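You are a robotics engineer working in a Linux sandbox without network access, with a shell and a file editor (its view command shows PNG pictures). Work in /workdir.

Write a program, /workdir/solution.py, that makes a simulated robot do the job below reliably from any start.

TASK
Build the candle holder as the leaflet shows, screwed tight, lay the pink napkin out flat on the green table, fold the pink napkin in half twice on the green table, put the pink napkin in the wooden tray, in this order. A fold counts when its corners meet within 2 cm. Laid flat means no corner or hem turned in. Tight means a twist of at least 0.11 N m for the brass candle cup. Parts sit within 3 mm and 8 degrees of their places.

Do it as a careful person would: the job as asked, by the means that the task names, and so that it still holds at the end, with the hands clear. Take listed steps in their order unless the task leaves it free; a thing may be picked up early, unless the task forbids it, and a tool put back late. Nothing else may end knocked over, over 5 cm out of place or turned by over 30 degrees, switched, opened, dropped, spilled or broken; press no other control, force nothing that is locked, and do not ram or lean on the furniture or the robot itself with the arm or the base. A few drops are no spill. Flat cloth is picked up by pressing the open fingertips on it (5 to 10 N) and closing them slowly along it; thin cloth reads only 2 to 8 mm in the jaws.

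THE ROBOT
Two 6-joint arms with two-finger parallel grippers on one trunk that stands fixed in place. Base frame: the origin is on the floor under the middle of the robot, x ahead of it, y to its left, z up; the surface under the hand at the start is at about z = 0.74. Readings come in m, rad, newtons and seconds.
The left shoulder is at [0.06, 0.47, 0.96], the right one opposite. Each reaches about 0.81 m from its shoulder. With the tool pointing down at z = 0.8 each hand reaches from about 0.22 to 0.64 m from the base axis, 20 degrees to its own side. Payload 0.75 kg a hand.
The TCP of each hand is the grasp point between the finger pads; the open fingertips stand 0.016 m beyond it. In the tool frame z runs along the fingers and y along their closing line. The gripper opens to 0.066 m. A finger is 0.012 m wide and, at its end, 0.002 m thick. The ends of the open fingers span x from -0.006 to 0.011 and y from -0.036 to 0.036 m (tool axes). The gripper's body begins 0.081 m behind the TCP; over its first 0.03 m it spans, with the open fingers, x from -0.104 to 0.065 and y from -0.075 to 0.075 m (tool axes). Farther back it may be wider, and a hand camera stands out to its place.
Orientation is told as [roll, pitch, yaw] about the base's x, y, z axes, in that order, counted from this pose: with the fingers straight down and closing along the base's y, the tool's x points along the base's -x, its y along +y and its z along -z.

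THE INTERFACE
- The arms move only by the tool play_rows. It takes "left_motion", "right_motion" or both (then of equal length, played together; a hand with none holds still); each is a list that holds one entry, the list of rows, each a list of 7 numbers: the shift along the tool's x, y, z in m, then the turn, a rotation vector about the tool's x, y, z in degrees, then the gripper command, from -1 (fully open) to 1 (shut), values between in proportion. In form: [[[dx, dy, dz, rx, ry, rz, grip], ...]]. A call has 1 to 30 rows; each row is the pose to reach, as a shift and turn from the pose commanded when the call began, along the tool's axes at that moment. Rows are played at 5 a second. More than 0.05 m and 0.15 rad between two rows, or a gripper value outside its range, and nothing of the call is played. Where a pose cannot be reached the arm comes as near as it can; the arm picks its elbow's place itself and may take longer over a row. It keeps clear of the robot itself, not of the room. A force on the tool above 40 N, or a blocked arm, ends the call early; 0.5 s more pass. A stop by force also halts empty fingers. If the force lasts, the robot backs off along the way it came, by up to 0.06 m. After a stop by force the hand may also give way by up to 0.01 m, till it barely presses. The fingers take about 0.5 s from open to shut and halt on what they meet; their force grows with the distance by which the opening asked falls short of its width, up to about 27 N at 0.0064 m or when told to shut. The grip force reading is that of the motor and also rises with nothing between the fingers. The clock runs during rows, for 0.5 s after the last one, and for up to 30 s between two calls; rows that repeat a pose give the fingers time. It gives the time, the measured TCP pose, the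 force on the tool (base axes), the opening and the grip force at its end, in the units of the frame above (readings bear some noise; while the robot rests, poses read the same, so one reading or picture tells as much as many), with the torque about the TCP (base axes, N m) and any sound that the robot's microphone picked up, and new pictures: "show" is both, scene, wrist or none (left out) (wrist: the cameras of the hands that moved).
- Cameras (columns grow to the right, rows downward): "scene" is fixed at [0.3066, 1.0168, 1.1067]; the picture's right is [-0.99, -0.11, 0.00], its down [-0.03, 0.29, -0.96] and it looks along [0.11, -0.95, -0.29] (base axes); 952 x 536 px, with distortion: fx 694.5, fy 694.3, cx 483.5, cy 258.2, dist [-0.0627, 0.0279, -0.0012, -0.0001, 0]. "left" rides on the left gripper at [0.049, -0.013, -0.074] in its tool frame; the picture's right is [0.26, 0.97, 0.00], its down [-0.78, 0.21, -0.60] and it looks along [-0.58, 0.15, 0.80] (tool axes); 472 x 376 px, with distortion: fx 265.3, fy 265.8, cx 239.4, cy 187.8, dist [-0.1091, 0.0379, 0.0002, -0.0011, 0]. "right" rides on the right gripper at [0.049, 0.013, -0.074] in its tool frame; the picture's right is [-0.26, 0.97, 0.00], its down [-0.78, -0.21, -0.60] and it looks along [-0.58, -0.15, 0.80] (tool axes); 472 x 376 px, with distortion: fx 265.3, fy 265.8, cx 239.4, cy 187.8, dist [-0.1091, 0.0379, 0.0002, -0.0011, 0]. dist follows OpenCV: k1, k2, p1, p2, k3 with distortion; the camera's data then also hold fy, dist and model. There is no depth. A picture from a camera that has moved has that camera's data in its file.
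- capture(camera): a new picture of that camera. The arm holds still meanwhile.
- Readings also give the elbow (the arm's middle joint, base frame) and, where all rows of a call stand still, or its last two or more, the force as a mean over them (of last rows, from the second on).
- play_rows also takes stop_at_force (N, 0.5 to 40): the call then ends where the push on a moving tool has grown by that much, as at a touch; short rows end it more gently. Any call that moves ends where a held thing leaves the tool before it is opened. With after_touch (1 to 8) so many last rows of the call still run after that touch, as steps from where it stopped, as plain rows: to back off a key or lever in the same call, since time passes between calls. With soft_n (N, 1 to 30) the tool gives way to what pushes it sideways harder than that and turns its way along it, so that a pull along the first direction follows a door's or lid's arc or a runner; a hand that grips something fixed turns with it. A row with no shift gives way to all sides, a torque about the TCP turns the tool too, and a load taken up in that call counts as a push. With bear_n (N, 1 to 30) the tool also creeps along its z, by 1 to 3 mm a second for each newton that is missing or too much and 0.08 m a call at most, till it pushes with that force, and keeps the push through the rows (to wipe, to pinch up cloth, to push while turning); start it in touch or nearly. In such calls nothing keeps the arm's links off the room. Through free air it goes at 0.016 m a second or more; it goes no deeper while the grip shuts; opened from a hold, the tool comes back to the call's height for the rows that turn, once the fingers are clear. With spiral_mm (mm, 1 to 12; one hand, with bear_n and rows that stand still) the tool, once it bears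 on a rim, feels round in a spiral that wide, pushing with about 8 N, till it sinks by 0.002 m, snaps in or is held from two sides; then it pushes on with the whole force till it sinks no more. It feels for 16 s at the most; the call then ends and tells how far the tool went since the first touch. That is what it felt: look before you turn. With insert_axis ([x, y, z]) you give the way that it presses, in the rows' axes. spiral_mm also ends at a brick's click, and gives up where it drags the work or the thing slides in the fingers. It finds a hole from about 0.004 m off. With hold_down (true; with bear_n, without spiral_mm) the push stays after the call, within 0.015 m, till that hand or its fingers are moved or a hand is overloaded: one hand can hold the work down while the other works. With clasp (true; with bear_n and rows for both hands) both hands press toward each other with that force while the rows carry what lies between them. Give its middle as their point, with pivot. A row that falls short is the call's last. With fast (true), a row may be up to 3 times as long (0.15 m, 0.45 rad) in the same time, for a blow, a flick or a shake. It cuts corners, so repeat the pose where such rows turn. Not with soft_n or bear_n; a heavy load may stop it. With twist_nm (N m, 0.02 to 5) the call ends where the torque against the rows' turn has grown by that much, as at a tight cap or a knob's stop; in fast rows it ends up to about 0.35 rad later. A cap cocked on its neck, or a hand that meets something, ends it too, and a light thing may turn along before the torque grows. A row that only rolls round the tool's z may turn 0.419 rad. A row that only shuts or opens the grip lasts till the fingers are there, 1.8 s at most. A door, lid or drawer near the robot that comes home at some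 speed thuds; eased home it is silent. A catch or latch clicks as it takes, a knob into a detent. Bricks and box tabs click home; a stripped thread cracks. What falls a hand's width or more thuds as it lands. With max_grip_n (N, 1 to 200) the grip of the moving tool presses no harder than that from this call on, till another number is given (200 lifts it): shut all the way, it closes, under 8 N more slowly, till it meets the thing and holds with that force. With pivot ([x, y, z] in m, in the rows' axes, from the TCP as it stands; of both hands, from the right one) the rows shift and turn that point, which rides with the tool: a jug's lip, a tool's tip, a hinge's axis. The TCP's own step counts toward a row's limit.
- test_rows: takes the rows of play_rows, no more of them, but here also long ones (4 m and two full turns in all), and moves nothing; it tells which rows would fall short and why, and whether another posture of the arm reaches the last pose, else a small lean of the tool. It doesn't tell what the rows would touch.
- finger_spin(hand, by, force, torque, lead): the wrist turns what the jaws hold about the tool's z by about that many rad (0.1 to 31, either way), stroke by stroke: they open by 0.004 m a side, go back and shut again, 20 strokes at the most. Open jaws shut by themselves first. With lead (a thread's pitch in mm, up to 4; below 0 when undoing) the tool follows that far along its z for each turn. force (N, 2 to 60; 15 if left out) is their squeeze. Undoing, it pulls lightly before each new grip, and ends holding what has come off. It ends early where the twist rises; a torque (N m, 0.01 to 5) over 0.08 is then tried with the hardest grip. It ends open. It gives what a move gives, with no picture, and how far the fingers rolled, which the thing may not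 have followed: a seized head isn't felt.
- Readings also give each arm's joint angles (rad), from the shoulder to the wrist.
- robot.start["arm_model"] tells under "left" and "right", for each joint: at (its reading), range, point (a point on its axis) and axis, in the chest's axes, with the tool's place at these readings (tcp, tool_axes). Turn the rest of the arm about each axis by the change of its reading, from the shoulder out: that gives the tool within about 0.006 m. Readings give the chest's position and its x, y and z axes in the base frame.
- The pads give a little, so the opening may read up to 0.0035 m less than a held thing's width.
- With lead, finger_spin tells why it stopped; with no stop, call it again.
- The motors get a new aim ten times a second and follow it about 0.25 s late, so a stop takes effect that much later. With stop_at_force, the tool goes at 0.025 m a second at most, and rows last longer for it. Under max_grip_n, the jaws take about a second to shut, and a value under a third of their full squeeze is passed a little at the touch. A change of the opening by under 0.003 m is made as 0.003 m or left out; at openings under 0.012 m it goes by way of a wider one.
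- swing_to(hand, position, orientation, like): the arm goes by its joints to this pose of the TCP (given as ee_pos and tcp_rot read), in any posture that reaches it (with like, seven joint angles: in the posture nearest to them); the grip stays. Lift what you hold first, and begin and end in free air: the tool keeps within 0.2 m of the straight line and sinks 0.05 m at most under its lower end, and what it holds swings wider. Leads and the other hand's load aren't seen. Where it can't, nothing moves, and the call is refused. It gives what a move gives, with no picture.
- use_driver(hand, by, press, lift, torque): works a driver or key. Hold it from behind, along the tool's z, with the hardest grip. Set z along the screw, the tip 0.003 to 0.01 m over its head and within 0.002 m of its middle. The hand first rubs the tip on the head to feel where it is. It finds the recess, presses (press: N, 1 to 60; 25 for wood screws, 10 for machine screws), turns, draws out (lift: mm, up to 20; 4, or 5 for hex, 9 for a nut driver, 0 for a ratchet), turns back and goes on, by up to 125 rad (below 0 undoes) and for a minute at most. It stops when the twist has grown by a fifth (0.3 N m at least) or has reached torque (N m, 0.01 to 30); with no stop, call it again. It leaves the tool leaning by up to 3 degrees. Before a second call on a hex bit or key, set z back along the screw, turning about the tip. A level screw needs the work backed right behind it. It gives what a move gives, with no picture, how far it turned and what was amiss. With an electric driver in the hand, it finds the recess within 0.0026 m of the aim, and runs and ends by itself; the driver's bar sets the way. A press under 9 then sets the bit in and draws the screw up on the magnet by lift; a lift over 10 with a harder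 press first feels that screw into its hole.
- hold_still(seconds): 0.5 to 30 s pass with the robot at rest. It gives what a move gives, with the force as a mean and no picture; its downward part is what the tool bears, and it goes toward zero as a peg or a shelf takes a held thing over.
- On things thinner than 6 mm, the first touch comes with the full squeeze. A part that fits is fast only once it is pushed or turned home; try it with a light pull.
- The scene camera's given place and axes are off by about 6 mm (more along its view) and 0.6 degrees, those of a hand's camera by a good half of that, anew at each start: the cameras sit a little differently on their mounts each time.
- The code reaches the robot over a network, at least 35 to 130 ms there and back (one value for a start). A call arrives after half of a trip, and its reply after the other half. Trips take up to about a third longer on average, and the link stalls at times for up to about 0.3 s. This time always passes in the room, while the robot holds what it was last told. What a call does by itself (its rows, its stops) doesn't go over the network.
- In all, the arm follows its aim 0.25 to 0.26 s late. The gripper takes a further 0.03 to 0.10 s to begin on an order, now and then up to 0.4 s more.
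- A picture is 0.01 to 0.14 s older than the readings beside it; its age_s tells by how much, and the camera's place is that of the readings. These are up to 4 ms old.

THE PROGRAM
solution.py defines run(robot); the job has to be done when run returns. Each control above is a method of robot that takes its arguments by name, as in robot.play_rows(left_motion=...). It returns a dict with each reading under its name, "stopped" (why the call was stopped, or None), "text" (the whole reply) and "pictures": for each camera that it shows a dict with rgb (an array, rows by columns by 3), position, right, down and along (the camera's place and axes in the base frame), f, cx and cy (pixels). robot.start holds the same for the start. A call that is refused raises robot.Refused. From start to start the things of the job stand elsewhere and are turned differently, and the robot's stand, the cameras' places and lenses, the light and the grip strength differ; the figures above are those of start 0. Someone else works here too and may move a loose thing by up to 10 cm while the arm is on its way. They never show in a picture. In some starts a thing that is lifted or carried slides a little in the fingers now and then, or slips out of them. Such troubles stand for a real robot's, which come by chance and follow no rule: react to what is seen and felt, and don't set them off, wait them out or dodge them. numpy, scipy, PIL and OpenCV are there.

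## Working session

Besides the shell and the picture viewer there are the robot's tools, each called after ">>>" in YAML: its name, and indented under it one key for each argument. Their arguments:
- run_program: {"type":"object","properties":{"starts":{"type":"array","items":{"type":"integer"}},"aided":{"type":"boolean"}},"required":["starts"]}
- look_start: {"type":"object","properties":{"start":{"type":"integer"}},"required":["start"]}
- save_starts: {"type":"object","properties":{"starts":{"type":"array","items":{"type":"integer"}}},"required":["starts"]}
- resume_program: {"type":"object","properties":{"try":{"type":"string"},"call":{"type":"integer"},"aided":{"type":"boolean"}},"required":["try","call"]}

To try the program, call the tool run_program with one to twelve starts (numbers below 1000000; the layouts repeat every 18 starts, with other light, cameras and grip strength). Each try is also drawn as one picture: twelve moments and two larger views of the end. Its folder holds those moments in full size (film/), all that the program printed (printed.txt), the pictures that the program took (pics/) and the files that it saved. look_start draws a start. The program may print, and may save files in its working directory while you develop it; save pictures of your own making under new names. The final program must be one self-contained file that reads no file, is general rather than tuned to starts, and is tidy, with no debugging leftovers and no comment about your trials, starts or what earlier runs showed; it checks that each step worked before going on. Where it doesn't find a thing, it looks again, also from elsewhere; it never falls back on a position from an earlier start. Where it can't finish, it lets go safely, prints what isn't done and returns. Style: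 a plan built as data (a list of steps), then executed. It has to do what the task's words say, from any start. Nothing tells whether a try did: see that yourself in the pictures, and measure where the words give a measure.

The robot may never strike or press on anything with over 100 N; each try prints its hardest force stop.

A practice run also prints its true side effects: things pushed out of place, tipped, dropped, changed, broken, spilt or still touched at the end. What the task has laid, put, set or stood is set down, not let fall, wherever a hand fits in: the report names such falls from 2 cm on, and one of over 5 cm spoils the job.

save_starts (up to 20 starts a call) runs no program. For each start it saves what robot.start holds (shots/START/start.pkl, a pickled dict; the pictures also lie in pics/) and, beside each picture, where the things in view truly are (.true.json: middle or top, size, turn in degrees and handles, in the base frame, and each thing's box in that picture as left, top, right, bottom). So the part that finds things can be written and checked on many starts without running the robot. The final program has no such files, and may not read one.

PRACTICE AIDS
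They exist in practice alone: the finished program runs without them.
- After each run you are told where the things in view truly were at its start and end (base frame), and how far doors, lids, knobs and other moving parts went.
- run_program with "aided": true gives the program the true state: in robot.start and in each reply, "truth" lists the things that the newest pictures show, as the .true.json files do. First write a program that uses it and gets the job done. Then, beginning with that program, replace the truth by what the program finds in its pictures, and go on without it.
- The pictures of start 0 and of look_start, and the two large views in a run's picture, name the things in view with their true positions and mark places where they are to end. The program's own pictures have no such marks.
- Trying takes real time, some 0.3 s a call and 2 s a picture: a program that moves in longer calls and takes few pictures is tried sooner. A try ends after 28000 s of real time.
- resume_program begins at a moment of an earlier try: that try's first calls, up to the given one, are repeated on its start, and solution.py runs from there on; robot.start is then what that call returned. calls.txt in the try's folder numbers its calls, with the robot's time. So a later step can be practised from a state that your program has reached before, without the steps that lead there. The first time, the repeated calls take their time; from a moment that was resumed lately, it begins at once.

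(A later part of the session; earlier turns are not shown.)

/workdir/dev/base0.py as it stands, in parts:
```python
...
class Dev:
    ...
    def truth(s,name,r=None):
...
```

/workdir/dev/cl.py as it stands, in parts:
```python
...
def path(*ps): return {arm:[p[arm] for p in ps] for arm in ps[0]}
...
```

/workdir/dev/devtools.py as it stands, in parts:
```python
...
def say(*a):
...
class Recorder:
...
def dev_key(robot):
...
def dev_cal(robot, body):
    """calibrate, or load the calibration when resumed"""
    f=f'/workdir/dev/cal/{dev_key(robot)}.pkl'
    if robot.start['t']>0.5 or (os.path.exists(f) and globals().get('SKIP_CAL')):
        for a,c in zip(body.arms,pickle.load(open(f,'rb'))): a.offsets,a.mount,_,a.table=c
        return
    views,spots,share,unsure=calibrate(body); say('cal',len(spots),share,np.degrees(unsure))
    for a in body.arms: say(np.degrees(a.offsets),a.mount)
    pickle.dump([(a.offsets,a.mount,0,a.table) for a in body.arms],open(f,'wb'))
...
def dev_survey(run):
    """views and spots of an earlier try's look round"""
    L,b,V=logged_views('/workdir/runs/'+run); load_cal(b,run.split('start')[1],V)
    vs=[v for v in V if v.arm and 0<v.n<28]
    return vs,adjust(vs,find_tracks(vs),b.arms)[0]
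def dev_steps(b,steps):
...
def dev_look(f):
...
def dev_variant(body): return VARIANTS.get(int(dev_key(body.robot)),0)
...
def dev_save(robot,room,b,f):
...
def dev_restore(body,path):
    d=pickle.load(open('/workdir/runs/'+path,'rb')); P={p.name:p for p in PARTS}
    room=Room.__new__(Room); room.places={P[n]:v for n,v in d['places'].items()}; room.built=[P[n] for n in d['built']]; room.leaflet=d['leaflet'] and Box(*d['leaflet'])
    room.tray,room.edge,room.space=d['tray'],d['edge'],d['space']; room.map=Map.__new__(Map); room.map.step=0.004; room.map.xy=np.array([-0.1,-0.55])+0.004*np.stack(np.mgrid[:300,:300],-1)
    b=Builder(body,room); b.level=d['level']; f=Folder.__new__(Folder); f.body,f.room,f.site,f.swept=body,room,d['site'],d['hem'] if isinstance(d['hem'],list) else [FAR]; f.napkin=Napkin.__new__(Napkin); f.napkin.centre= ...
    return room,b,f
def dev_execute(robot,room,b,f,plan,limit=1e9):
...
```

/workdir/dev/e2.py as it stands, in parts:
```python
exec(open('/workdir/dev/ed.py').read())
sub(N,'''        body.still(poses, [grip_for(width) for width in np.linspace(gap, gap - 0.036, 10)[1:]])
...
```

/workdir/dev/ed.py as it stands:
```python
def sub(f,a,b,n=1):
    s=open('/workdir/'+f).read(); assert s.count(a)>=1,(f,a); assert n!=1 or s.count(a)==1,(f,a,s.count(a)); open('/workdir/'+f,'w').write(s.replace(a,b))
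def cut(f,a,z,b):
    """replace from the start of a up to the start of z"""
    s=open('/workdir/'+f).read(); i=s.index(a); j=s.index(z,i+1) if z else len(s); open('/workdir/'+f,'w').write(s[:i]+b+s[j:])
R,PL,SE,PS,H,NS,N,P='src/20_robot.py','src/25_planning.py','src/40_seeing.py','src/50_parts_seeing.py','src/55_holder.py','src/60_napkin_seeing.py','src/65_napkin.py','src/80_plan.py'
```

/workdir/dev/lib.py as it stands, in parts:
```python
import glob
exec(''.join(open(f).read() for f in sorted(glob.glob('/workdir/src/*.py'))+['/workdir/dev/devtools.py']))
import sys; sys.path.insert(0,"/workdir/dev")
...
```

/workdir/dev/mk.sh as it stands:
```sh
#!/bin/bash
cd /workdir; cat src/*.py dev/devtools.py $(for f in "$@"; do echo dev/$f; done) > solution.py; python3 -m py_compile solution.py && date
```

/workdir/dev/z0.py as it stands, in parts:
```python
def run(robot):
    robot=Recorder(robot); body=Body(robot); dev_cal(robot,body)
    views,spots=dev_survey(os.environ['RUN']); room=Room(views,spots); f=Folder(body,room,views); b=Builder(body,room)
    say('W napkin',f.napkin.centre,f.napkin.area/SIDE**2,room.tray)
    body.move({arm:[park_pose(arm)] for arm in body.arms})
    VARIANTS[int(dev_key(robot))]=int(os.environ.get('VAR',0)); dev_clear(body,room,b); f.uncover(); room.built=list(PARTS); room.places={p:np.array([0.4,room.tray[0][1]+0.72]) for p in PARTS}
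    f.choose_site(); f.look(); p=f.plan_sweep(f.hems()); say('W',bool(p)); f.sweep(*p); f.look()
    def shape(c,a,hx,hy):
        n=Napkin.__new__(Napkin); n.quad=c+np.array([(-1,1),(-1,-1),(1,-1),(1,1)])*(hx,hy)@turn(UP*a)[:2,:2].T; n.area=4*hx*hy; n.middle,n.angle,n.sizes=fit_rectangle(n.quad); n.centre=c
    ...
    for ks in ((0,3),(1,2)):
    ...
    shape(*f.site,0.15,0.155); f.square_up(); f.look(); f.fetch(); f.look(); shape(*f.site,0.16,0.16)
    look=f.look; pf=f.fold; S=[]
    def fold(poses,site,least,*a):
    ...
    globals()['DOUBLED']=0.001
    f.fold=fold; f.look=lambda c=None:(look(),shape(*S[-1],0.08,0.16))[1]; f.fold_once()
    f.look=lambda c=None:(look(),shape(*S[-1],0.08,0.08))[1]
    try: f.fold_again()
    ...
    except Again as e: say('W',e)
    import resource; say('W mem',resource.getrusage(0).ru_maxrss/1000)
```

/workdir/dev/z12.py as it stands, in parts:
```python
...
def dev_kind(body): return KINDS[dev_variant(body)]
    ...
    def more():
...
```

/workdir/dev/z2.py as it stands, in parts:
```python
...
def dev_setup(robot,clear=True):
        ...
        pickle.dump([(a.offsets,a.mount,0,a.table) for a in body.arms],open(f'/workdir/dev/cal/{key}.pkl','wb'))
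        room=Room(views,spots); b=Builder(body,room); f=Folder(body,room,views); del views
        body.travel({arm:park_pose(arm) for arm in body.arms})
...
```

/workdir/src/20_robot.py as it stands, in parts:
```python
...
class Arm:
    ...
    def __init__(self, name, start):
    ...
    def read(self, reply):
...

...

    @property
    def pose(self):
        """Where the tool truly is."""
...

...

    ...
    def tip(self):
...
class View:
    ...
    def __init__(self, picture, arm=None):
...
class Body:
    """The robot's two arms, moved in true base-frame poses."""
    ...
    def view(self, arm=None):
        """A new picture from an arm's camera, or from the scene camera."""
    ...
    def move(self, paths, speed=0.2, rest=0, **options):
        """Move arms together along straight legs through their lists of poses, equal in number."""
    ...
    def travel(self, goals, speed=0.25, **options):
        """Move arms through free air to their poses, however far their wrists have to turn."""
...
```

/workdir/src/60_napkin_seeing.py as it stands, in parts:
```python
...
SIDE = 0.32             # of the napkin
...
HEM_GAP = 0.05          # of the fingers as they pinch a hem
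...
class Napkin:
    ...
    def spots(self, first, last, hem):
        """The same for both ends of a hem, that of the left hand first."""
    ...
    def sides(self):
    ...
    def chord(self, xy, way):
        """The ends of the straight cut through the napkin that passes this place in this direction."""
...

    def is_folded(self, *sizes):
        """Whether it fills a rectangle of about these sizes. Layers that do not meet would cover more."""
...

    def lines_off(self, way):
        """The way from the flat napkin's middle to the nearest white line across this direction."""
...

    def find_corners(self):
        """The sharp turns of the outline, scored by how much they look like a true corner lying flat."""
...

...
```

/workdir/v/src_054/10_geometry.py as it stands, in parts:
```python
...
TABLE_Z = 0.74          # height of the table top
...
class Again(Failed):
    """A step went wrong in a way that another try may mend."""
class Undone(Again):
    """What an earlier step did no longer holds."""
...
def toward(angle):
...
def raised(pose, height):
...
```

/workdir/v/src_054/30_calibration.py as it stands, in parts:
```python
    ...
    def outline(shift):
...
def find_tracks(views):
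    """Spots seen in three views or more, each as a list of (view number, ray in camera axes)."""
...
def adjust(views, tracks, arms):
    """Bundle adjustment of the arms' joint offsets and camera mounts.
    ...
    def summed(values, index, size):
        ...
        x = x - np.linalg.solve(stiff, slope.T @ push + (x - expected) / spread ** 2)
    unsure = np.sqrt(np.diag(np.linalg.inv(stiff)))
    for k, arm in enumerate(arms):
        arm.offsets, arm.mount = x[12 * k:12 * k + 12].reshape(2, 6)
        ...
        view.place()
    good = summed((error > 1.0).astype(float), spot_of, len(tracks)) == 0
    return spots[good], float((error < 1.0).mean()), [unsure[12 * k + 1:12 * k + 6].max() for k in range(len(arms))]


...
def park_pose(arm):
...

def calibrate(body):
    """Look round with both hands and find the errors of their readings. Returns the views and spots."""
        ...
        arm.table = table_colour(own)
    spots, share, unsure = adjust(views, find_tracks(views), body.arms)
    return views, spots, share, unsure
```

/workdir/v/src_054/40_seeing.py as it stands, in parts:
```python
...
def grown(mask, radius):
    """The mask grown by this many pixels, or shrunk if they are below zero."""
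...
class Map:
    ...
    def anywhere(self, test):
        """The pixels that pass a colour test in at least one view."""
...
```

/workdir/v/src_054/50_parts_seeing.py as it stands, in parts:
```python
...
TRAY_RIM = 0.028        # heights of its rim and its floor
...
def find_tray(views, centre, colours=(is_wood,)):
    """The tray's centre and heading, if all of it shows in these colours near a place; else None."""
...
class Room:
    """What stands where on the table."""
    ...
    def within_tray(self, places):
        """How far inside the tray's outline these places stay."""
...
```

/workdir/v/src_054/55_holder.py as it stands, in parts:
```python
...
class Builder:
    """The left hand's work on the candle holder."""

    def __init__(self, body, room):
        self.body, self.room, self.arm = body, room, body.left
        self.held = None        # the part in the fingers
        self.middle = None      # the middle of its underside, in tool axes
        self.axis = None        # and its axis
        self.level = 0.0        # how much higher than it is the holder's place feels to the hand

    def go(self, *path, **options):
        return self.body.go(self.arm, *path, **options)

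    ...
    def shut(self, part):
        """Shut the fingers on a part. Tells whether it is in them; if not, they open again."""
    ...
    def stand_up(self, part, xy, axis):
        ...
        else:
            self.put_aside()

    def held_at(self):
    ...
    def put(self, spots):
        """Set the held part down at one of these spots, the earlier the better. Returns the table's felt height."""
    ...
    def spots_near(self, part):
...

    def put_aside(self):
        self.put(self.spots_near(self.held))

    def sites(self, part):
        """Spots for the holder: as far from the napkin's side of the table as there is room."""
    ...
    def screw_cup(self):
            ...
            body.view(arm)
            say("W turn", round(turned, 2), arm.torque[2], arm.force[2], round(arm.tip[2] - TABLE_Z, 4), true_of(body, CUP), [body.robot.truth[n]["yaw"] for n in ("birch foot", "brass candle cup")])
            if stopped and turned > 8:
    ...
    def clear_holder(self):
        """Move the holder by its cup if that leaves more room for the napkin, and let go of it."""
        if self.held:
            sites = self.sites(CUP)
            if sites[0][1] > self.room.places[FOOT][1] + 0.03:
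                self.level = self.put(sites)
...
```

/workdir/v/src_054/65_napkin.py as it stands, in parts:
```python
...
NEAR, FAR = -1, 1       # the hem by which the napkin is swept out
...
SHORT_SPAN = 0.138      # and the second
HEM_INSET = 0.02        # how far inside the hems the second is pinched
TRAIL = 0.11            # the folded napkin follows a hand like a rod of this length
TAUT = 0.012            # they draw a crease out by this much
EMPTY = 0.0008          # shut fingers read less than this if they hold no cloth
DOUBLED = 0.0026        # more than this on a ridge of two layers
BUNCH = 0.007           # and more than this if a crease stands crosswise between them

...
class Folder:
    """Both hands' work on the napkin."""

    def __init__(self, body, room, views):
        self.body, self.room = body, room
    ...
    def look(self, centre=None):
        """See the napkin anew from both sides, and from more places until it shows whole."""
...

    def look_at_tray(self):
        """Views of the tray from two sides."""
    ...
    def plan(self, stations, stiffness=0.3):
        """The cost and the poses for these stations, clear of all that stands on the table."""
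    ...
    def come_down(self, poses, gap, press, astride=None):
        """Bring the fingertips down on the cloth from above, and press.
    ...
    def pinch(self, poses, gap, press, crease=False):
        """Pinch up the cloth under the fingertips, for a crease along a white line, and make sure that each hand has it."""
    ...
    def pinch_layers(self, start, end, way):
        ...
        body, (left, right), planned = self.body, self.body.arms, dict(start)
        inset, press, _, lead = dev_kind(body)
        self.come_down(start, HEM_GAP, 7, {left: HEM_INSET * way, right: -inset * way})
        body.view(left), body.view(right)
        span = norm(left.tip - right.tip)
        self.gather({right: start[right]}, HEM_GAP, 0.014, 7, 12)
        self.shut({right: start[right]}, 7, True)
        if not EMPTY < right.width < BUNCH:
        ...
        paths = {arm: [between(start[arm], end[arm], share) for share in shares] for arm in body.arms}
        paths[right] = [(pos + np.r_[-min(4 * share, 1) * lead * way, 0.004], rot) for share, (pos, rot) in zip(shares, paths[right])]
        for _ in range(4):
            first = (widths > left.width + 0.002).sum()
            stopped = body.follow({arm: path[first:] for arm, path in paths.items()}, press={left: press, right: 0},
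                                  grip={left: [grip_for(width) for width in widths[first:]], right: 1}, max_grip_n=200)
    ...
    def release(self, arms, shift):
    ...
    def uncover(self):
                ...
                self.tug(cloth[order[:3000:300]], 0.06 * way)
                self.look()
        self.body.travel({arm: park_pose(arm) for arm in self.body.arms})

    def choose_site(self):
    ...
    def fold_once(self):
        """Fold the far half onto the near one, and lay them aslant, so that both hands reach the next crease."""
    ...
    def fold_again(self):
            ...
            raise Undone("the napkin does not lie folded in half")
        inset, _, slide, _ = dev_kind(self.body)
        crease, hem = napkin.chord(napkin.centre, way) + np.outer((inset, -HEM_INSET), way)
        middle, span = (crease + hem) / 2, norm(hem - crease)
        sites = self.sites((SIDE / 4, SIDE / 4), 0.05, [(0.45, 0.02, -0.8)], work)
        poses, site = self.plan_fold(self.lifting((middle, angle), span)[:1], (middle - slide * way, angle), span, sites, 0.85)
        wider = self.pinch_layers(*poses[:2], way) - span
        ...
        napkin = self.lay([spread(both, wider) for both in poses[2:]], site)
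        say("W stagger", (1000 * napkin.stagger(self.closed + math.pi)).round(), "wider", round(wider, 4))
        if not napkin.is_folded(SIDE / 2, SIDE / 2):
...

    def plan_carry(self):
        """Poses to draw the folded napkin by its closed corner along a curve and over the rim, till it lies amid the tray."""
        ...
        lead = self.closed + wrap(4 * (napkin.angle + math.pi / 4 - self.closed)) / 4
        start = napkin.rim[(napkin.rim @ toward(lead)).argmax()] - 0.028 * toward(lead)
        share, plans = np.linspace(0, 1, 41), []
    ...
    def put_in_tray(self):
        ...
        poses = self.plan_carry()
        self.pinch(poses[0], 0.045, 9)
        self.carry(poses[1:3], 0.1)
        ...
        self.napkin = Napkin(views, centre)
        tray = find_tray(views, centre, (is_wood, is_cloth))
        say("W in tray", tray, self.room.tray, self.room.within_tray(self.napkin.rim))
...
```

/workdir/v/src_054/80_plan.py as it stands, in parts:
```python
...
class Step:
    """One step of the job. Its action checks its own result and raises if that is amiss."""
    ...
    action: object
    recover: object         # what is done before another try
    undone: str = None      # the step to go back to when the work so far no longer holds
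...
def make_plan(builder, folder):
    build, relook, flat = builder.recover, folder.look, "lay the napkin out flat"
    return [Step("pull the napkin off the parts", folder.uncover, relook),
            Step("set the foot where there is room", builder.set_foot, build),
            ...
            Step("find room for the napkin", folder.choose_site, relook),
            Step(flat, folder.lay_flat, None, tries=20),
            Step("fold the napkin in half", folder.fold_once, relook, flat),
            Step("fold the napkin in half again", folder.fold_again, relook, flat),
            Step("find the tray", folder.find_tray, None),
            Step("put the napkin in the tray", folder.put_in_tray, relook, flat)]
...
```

```bash
cd /workdir; python3 - <<'E'
exec(open('/workdir/dev/ed.py').read())
cut(NS,'    def lines_off(self, way):','    def find_corners(self):','')
cut(NS,'    def is_folded(self, *sizes):','    def find_corners(self):','''    def is_folded(self, *sizes, leeway=0.021):
        """Whether it fills a rectangle of about these sizes. Layers that do not meet would cover more."""
        spare = np.sort(self.sizes) - sorted(sizes)
        return -0.015 < spare.min() and spare.max() < leeway and abs(self.area - math.prod(sizes)) < 0.0036

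''')
sub(N,'''HEM_INSET = 0.02        # how far inside the hems the second is pinched
''','''HEM_INSET = 0.02        # how far inside the hems the second is pinched
CREASE_INSET = 0.005    # and how far inside the first crease
SLIDE = 0.06            # how far the napkin slides while it is pinched at its hems
LEAD = 0.02             # and how far the hand that draws it goes ahead meanwhile
''')
sub(N,'''DOUBLED = 0.0026        # more than this on a ridge of two layers
BUNCH = 0.007           # and more than this if''','''BUNCH = 0.007           # and more than this if''')
cut(N,'    def __init__(self, body, room, views):','    @property\n    def leeway','''    def __init__(self, body, room):
        self.body, self.room = body, room
        self.napkin = None              # as it was last seen
        self.site = None                # the centre and heading of the square where it is laid out
        self.swept = [FAR, FAR]         # the sides to which it has been swept out; a new sweep is best made to the other
        self.refolds = 0                # how often its corners have not met
        self.closed = None              # the heading from its middle to its closed corner, once it is folded twice

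''')
sub(N,'''    def look_at_tray(self):''','''    def find_napkin(self):
        top = self.room.map
        pink = grown(top.anywhere(is_pink) & ~top.anywhere(is_table), 2)
        self.look((top.outline(pink) if pink.any() else self.room.edge[:, 0]).mean(0))

    def look_at_tray(self):''')
sub(N,'''        inset, press, _, lead = dev_kind(body)
        self.come_down(start, HEM_GAP, 7, {left: HEM_INSET * way, right: -inset * way})
        body.view(left), body.view(right)
''','''        self.come_down(start, HEM_GAP, 7, {left: HEM_INSET * way, right: -CREASE_INSET * way})
''')
sub(N,'* lead * way, 0.004]','* LEAD * way, 0.004]')
sub(N,'press={left: press, right: 0},','press={left: 7, right: 0},')
sub(N,'''        body.view(left)
        self.shut({left: end[left]}, press, True)
        body.view(left)
''','''        self.shut({left: end[left]}, 7, True)
''')
sub(N,'''        inset, _, slide, _ = dev_kind(self.body)
        crease, hem = napkin.chord(napkin.centre, way) + np.outer((inset, -HEM_INSET), way)''','''        crease, hem = napkin.chord(napkin.centre, way) + np.outer((CREASE_INSET, -HEM_INSET), way)''')
sub(N,'(middle - slide * way, angle)','(middle - SLIDE * way, angle)')
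cut(N,'''        say("W stagger"''','    def plan_carry','''        if not napkin.is_folded(SIDE / 2, SIDE / 2, leeway=min(0.0155 + 0.0015 * self.refolds, 0.021)):
            self.refolds += 1
            raise Undone("the corners of the napkin do not meet")

''')
cut(N,'''        tray = find_tray(views, centre, (is_wood, is_cloth))''',None,'''        self.room.tray = find_tray(views, centre, (is_wood, is_cloth)) or self.room.tray
        say("W in tray", self.room.tray, self.room.within_tray(self.napkin.rim))
        dev_look(self)
        if self.room.within_tray(self.napkin.rim) < -0.006 or self.napkin.sizes.max() > SIDE / 2 + 0.025:
            raise Undone("the napkin does not lie folded in the tray")

    def let_go(self):
        """Lower the hands that still have the cloth, and open them."""
        arms = [arm for arm in self.body.arms if arm.grip > 0.9 and arm.width > EMPTY]
        if arms:
            self.body.move({arm: [raised(arm.pose, min(TABLE_Z + TRAY_RIM + 0.005 - arm.tip[2], 0))] for arm in arms}, speed=0.1)
            self.release(arms, (0, 0))

    def recover(self):
        """After a mishap, let go of the napkin and see how it lies."""
        self.let_go()
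        self.look()
''')
# calibration returns only what is used
C='src/30_calibration.py'
sub(C,'''    unsure = np.sqrt(np.diag(np.linalg.inv(stiff)))
''','')
sub(C,'''    good = summed((error > 1.0).astype(float), spot_of, len(tracks)) == 0
    return spots[good], float((error < 1.0).mean()), [unsure[12 * k + 1:12 * k + 6].max() for k in range(len(arms))]
''','''    return spots[summed((error > 1.0).astype(float), spot_of, len(tracks)) == 0]
''')
sub(C,'''    spots, share, unsure = adjust(views, find_tracks(views), body.arms)
    return views, spots, share, unsure
''','''    return views, adjust(views, find_tracks(views), body.arms)
''')
sub(C,'''def calibrate(body):''','''def park(body):
    body.travel({arm: park_pose(arm) for arm in body.arms})


def calibrate(body):''')
sub(N,'''                self.look()
        self.body.travel({arm: park_pose(arm) for arm in self.body.arms})
''','''                self.look()
        park(self.body)
''')
sub(P,'''    build, relook, flat = builder.recover, folder.look, "lay the napkin out flat"
    return [Step("pull''','''    build, relook, flat = builder.recover, folder.recover, "lay the napkin out flat"
    return [Step("find the napkin", folder.find_napkin),
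            Step("pull''')
sub(P,'    recover: object         # what','    recover: object = None  # what')
sub(P,'Step(flat, folder.lay_flat, None, tries=20)','Step(flat, folder.lay_flat, folder.let_go, tries=20)')
sub(P,'Step("find the tray", folder.find_tray, None)','Step("find the tray", folder.find_tray)')
E
sed -n 120,140p src/30_calibration.py; grep -n "def adjust" -A8 src/30_calibration.py; tail -30 src/80_plan.py
```

```text
    for i in range(len(views)):
        for j in range(i):
            for a, b in match_features(views[i], found[i], views[j], found[j]):
                parent[root((i, a))] = root((j, b))
    groups = {}
    for node in list(parent):
        groups.setdefault(root(node), []).append(node)
    return [[(i, found[i][0][k]) for i, k in group] for group in groups.values()
            if len({i for i, _ in group}) == len(group) >= 3]


def cross_matrices(v):
    return np.cross(np.eye(3), v[:, None, :])


def adjust(views, tracks, arms):
    """Bundle adjustment of the arms' joint offsets and camera mounts.

    Each view may also lie a little off by itself, for the play in the gears. Returns the
    spots, the share of sightings that fit, and how unsure each arm's worst offset still is.
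    """
135:def adjust(views, tracks, arms):
136-    """Bundle adjustment of the arms' joint offsets and camera mounts.
137-
138-    Each view may also lie a little off by itself, for the play in the gears. Returns the
139-    spots, the share of sightings that fit, and how unsure each arm's worst offset still is.
140-    """
141-    count = len(views)
142-    seen_in = np.array([i for track in tracks for i, _ in track])
143-    spot_of = np.array([k for k, track in enumerate(tracks) for _ in track])
            Step("fold the napkin in half", folder.fold_once, relook, flat),
            Step("fold the napkin in half again", folder.fold_again, relook, flat),
            Step("find the tray", folder.find_tray),
            Step("put the napkin in the tray", folder.put_in_tray, relook, flat)]


def execute(plan):
    """Do the steps in their order, trying again after a mishap. Returns the steps that are not done."""
    names, mishaps, index, mend = [step.name for step in plan], dict.fromkeys(plan, 0), 0, None
    while index < len(plan):
        step = plan[index]
        say("W STEP", step.name)
        try:
            if mend:
                mend()
            step.action()
            index, mend = index + 1, None
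        except Failed as trouble:
            say("W AGAIN", trouble)
            print(f"{step.name}: {trouble}")
            mishaps[step] += 1
            if not isinstance(trouble, Again) or mishaps[step] == step.tries:
                break
            if isinstance(trouble, Undone):
                index, mend = names.index(step.undone), None
            else:
                mend = step.recover
    return names[index:]
```

```bash
cd /workdir; python3 - <<'E'
exec(open('/workdir/dev/ed.py').read())
C='src/30_calibration.py'
sub(C,'''Returns the
    spots, the share of sightings that fit, and how unsure each arm's worst offset still is.
''','''Returns the
    places of those tracked spots that fit all their sightings.
''')
cut(P,'def execute(plan):',None,'''def execute(plan):
    """Do the steps in their order, trying again after a mishap. Returns the names of those that are not done."""
    names, mishaps, index, mend = [step.name for step in plan], dict.fromkeys(plan, 0), 0, None
    while index < len(plan):
        step = plan[index]
        say("W STEP", step.name)
        try:
            try:
                if mend:
                    mend()
                step.action()
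            except (ValueError, IndexError, cv2.error) as error:
                say("W ERROR", __import__("traceback").format_exc())
                raise Again("the pictures make no sense") from error
            index, mend = index + 1, None
        except Failed as trouble:
            say("W AGAIN", trouble)
            print(f"{step.name}: {trouble}")
            mishaps[step] += 1
            if not isinstance(trouble, Again) or mishaps[step] == step.tries:
                break
            if isinstance(trouble, Undone):
                index, mend = names.index(step.undone), None
            else:
                mend = step.recover
    return names[index:]


def run(robot):
    body = Body(robot)
    try:
        room = Room(*calibrate(body))
    except Failed as trouble:
        print("Nothing is done:", trouble)
        return
    builder, folder = Builder(body, room), Folder(body, room)
    left = execute(make_plan(builder, folder))
    for step in make_ending(builder, folder):
        left += execute([step])
    print("Not done: " + "; ".join(left) if left else "All is done.")
''')
sub(P,'''def execute(plan):''','''def make_ending(builder, folder):
    """The steps that leave the hands empty and clear, however far the job has got."""
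    return [Step("set down the part in the hand", builder.put_aside, tries=2),
            Step("let go of the napkin", folder.let_go, tries=2),
            Step("take the hands clear", functools.partial(park, builder.body), tries=2)]


def execute(plan):''')
sub(H,'''    def put_aside(self):
        self.put(self.spots_near(self.held))
''','''    def put_aside(self):
        if self.held:
            self.put(self.spots_near(self.held))
''')
sub(H,'''        if self.held:
            self.put_aside()
        if self.room.built and''','''        self.put_aside()
        if self.room.built and''')
sub(C,'''def park(body):
    body.travel({arm: park_pose(arm) for arm in body.arms})
''','''def park(body):
    """Lift the hands over all that stands on the table, and take them to their sides."""
    low = [arm for arm in body.arms if arm.tip[2] < TABLE_Z + 0.13]
    if low:
        body.move({arm: [raised(arm.pose, TABLE_Z + 0.14 - arm.tip[2])] for arm in low})
    body.travel({arm: park_pose(arm) for arm in body.arms})
''')
# dev
D='dev/devtools.py'
sub(D,"views,spots,share,unsure=calibrate(body); say('cal',len(spots),share,np.degrees(unsure))","views,spots=calibrate(body)")
sub(D,"return vs,adjust(vs,find_tracks(vs),b.arms)[0]","return vs,adjust(vs,find_tracks(vs),b.arms)")
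sub(D,"f=Folder.__new__(Folder); f.body","f=Folder.__new__(Folder); f.refolds=0; f.body")
sub('dev/z2.py','views,spots,share,unsure=calibrate(body)','views,spots=calibrate(body)')
sub('dev/z2.py','f=Folder(body,room,views); del views','f=Folder(body,room); del views; f.find_napkin()')
open('dev/z1.py','w').write('''LIMIT=2900
def run(robot):
    robot=Recorder(robot); body=Body(robot)
    room=Room(*calibrate(body))
    if os.path.exists('.link'): pickle.dump([(a.offsets,a.mount,0,a.table) for a in body.arms],open(f'/workdir/dev/cal/{dev_key(robot)}.pkl','wb'))
    b=Builder(body,room); f=Folder(body,room)
    dev_execute(robot,room,b,f,make_plan(b,f),LIMIT)
    for step in make_ending(b,f): execute([step])
''')
sub('dev/z0.py','f=Folder(body,room,views); b=Builder(body,room)','f=Folder(body,room); b=Builder(body,room); dev_save(robot,room,b,f); f.find_napkin()')
cut('dev/z0.py','    look=f.look; pf=f.fold; S=[]','    f.look=lambda c=None:(look(),shape(*S[-1],0.08,0.16))','''    look=f.look; S=[]; pf=f.lay; f.lay=lambda p,s:(S.append(s),pf(p,s))[1]
''') if False else None
s=open('dev/z0.py').read()
i=s.index('    look=f.look; pf=f.fold'); j=s.index("    f.look=lambda c=None:(look(),shape(*S[-1],0.08,0.08))")
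s=s[:i]+'''    look=f.look; S=[]; pf=f.lay; f.lay=lambda p,s:(S.append(s),pf(p,s))[1]
    f.look=lambda c=None:(look(),shape(*S[-1],0.08,0.16))[1]; f.fold_once()
'''+s[j:]
s=s.replace("    import resource","    body.right.grip=1; body.right.width=0.002\n    for step in make_ending(b,f): say('W',execute([step]))\n    import resource")
open('dev/z0.py','w').write(s)
E
grep -n "def dev_save" -A3 dev/devtools.py | cut -c200-600; grep -n "truth\[" src/*.py | cut -c1-120
```

```text
ge=room.edge,space=room.space,level=b.level,site=f.site,hem=f.swept,centre=f.napkin.centre)


src/55_holder.py:422:            say("W turn", round(turned, 2), arm.torque[2], arm.force[2], round(arm.tip[2] - TABLE_Z
src/55_holder.py:427:                say("W tight", bool(stopped), arm.torque[2], arm.force[2], [body.robot.truth[n]["ya
```

```bash
cd /workdir; python3 - <<'E'
exec(open('/workdir/dev/ed.py').read())
D='dev/devtools.py'
sub(D,'centre=f.napkin.centre)','centre=f.napkin and f.napkin.centre)')
sub(H,'[body.robot.truth[n]["yaw"] for n in','[body.robot.truth.get(n, {}).get("yaw") for n in',2)
sub(N,'- 0.028 * toward(lead)','- (0.028, 0.021)[dev_variant(self.body)] * toward(lead)')
sub(N,'self.pinch(poses[0], 0.045, 9)','self.pinch(poses[0], (0.045, 0.056)[dev_variant(self.body)], 9)')
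s=open('dev/z1.py').read()
open('dev/z1.py','w').write("VARIANTS={18:0,20:1,21:0,23:1,24:0,25:1,26:0,27:1,30:0,31:1,32:0,34:1}\n"+s)
E
dev/mk.sh z2.py z0.py; time (RUN=038_start11 VAR=0 python3 dev/fake.py 038_start11 2,3,5,6,8,9,17,19,21,22 2>&1 | grep -E '!!!|Error|^W|File' | grep -v 'W carried\|W slid\|W down\|W pinch' | cut -c1-200)
```

```text
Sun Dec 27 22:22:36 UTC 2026
W napkin [0.3783 0.0359] 0.33701171874999997 (array([ 0.4218, -0.3531]), 0.08151966057294811)
W cleared {'birch foot': [0.44, 0.36], 'leaf collar': [0.3, 0.37], 'berry ring': [0.38, 0.21], 'drip dish': [0.56, 0.25], 'candle cup': [0.57, 0.15], 'candle': [0.3, 0.46]}
W site (array([0.412, 0.   ]), 0.0)
W sweep -1 284 0.6 -0.07 3.48 [31, 55] [0.302  0.1038] [ 0.2925 -0.0378] 
W True
!!! hands gap 0.004239505746961607
W sweep 1 308 0 0.0 4.41 [40, 31] [0.55 0.12] [ 0.55  -0.117] 
W sweep -1 319 0 -1.57 5.06 [34, 34] [0.5379 0.148 ] [0.2861 0.148 ] 
W sweep -1 319 0 1.57 5.06 [34, 34] [ 0.2861 -0.148 ] [ 0.5379 -0.148 ] 
W sweep -1 308 0 0.0 4.0 [34, 31] [0.274 0.121] [ 0.274 -0.122] over
W sweep 1 308 0 0.0 0.81 [40, 31] [0.55 0.12] [ 0.55  -0.117] over
W stroke [0.2626 0.1494] [-0.7071  0.7071] 0
W stroke [ 0.2626 -0.1494] [-0.7071 -0.7071] 0
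W stroke [ 0.5614 -0.1494] [ 0.7071 -0.7071] 0
W stroke [0.5614 0.1494] [0.7071 0.7071] 0
W stretch [0.4341 0.0987] [ 0.4353 -0.0245] 0.5
W sweep 1 324 0 -0.08 3.69 [55, 34] [0.444  0.0955] [ 0.4345 -0.0247] 
W square 1 0.2 (array([0.412, 0.   ]), 0.0)
W fetch [ 0.448 -0.012] 0.0 0.0
W fold (array([0.412, 0.   ]), 0.0) (array([0.4425, 0.075 ]), 0.18000000000000002) 0.286 [[-0.0, -0.0, -0.0, -0.0, -0.0, -0.0, -0.0], [-0.1, -0.1, -0.1, -0.1, -0.1, -0.1, -0.1]] [0.55, 0.55]
W line left [0. 0.]
W line right [-0.  0.]
W e [array([ 2.8, -3.1,  1.4]), array([2.5, 2.7, 1.5])]
W e [array([-0.6,  0.6,  1.4]), array([ 0.1, -0.2,  1.7])]
W fold (array([0.3761, 0.0629]), -1.3907963313516944) (array([0.45 , 0.036]), -0.9) 0.135 [[-0.0, 0.1, 0.1, 0.1, 0.1, 0.1, 0.1, 0.1], [-0.5, -0.4, -0.4, -0.4, -0.4, -0.4, -0.4, -0.4]] [0.7, 0.55]
W line left [-0.0197 -0.0036]
W line right [-0.0197 -0.0036]
W e [array([2.5, 3.1, 1.5]), array([ 5. , -3.8,  2.8])]
W e [array([0.3, 0.3, 1.4]), array([2.8, 0.4, 3.9])]
W held 0.002 0.002 [[436, 31, 1], [473, -26, 8], [392, -87, 1], [309, 135, 1]]
W tray (array([ 0.4116, -0.3301]), 0.0) (array([ 0.4218, -0.3531]), 0.08151966057294811) [0.422, -0.355, 0.754]
W carry kind -3.26 [[2.86, -0.4, -0.87, 0.08, 0.0], [2.96, -0.2, -0.78, 0.01, 0.0]]
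W the napkin is not in view
W STEP set down the part in the hand
W []
W STEP let go of the napkin
W []
W STEP take the hands clear
W []
W mem 806.812
real	0m54.912s
user	0m56.730s
sys	0m2.636s
```

```bash
cd /workdir; dev/mk.sh z1.py; cp -r src v/src_055; tail -12 solution.py
```

```text
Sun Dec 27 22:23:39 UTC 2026
    say('W B push back'); f.carry([sh(poses[-1],0.015)],0.05)
    say('W C no drag'); f.carry([poses[-2],sh(poses[-4],-0.02)],0.12,rest=3); f.carry([sh(poses[-3],-0.03),sh(poses[-2],-0.003),poses[-1]],0.1)
    say('W D again'); f.carry([poses[-2],poses[-4]],0.12,rest=3); f.carry(poses[-3:],0.1)
VARIANTS={18:0,20:1,21:0,23:1,24:0,25:1,26:0,27:1,30:0,31:1,32:0,34:1}
LIMIT=2900
def run(robot):
    robot=Recorder(robot); body=Body(robot)
    room=Room(*calibrate(body))
    if os.path.exists('.link'): pickle.dump([(a.offsets,a.mount,0,a.table) for a in body.arms],open(f'/workdir/dev/cal/{dev_key(robot)}.pkl','wb'))
    b=Builder(body,room); f=Folder(body,room)
    dev_execute(robot,room,b,f,make_plan(b,f),LIMIT)
    for step in make_ending(b,f): execute([step])
```

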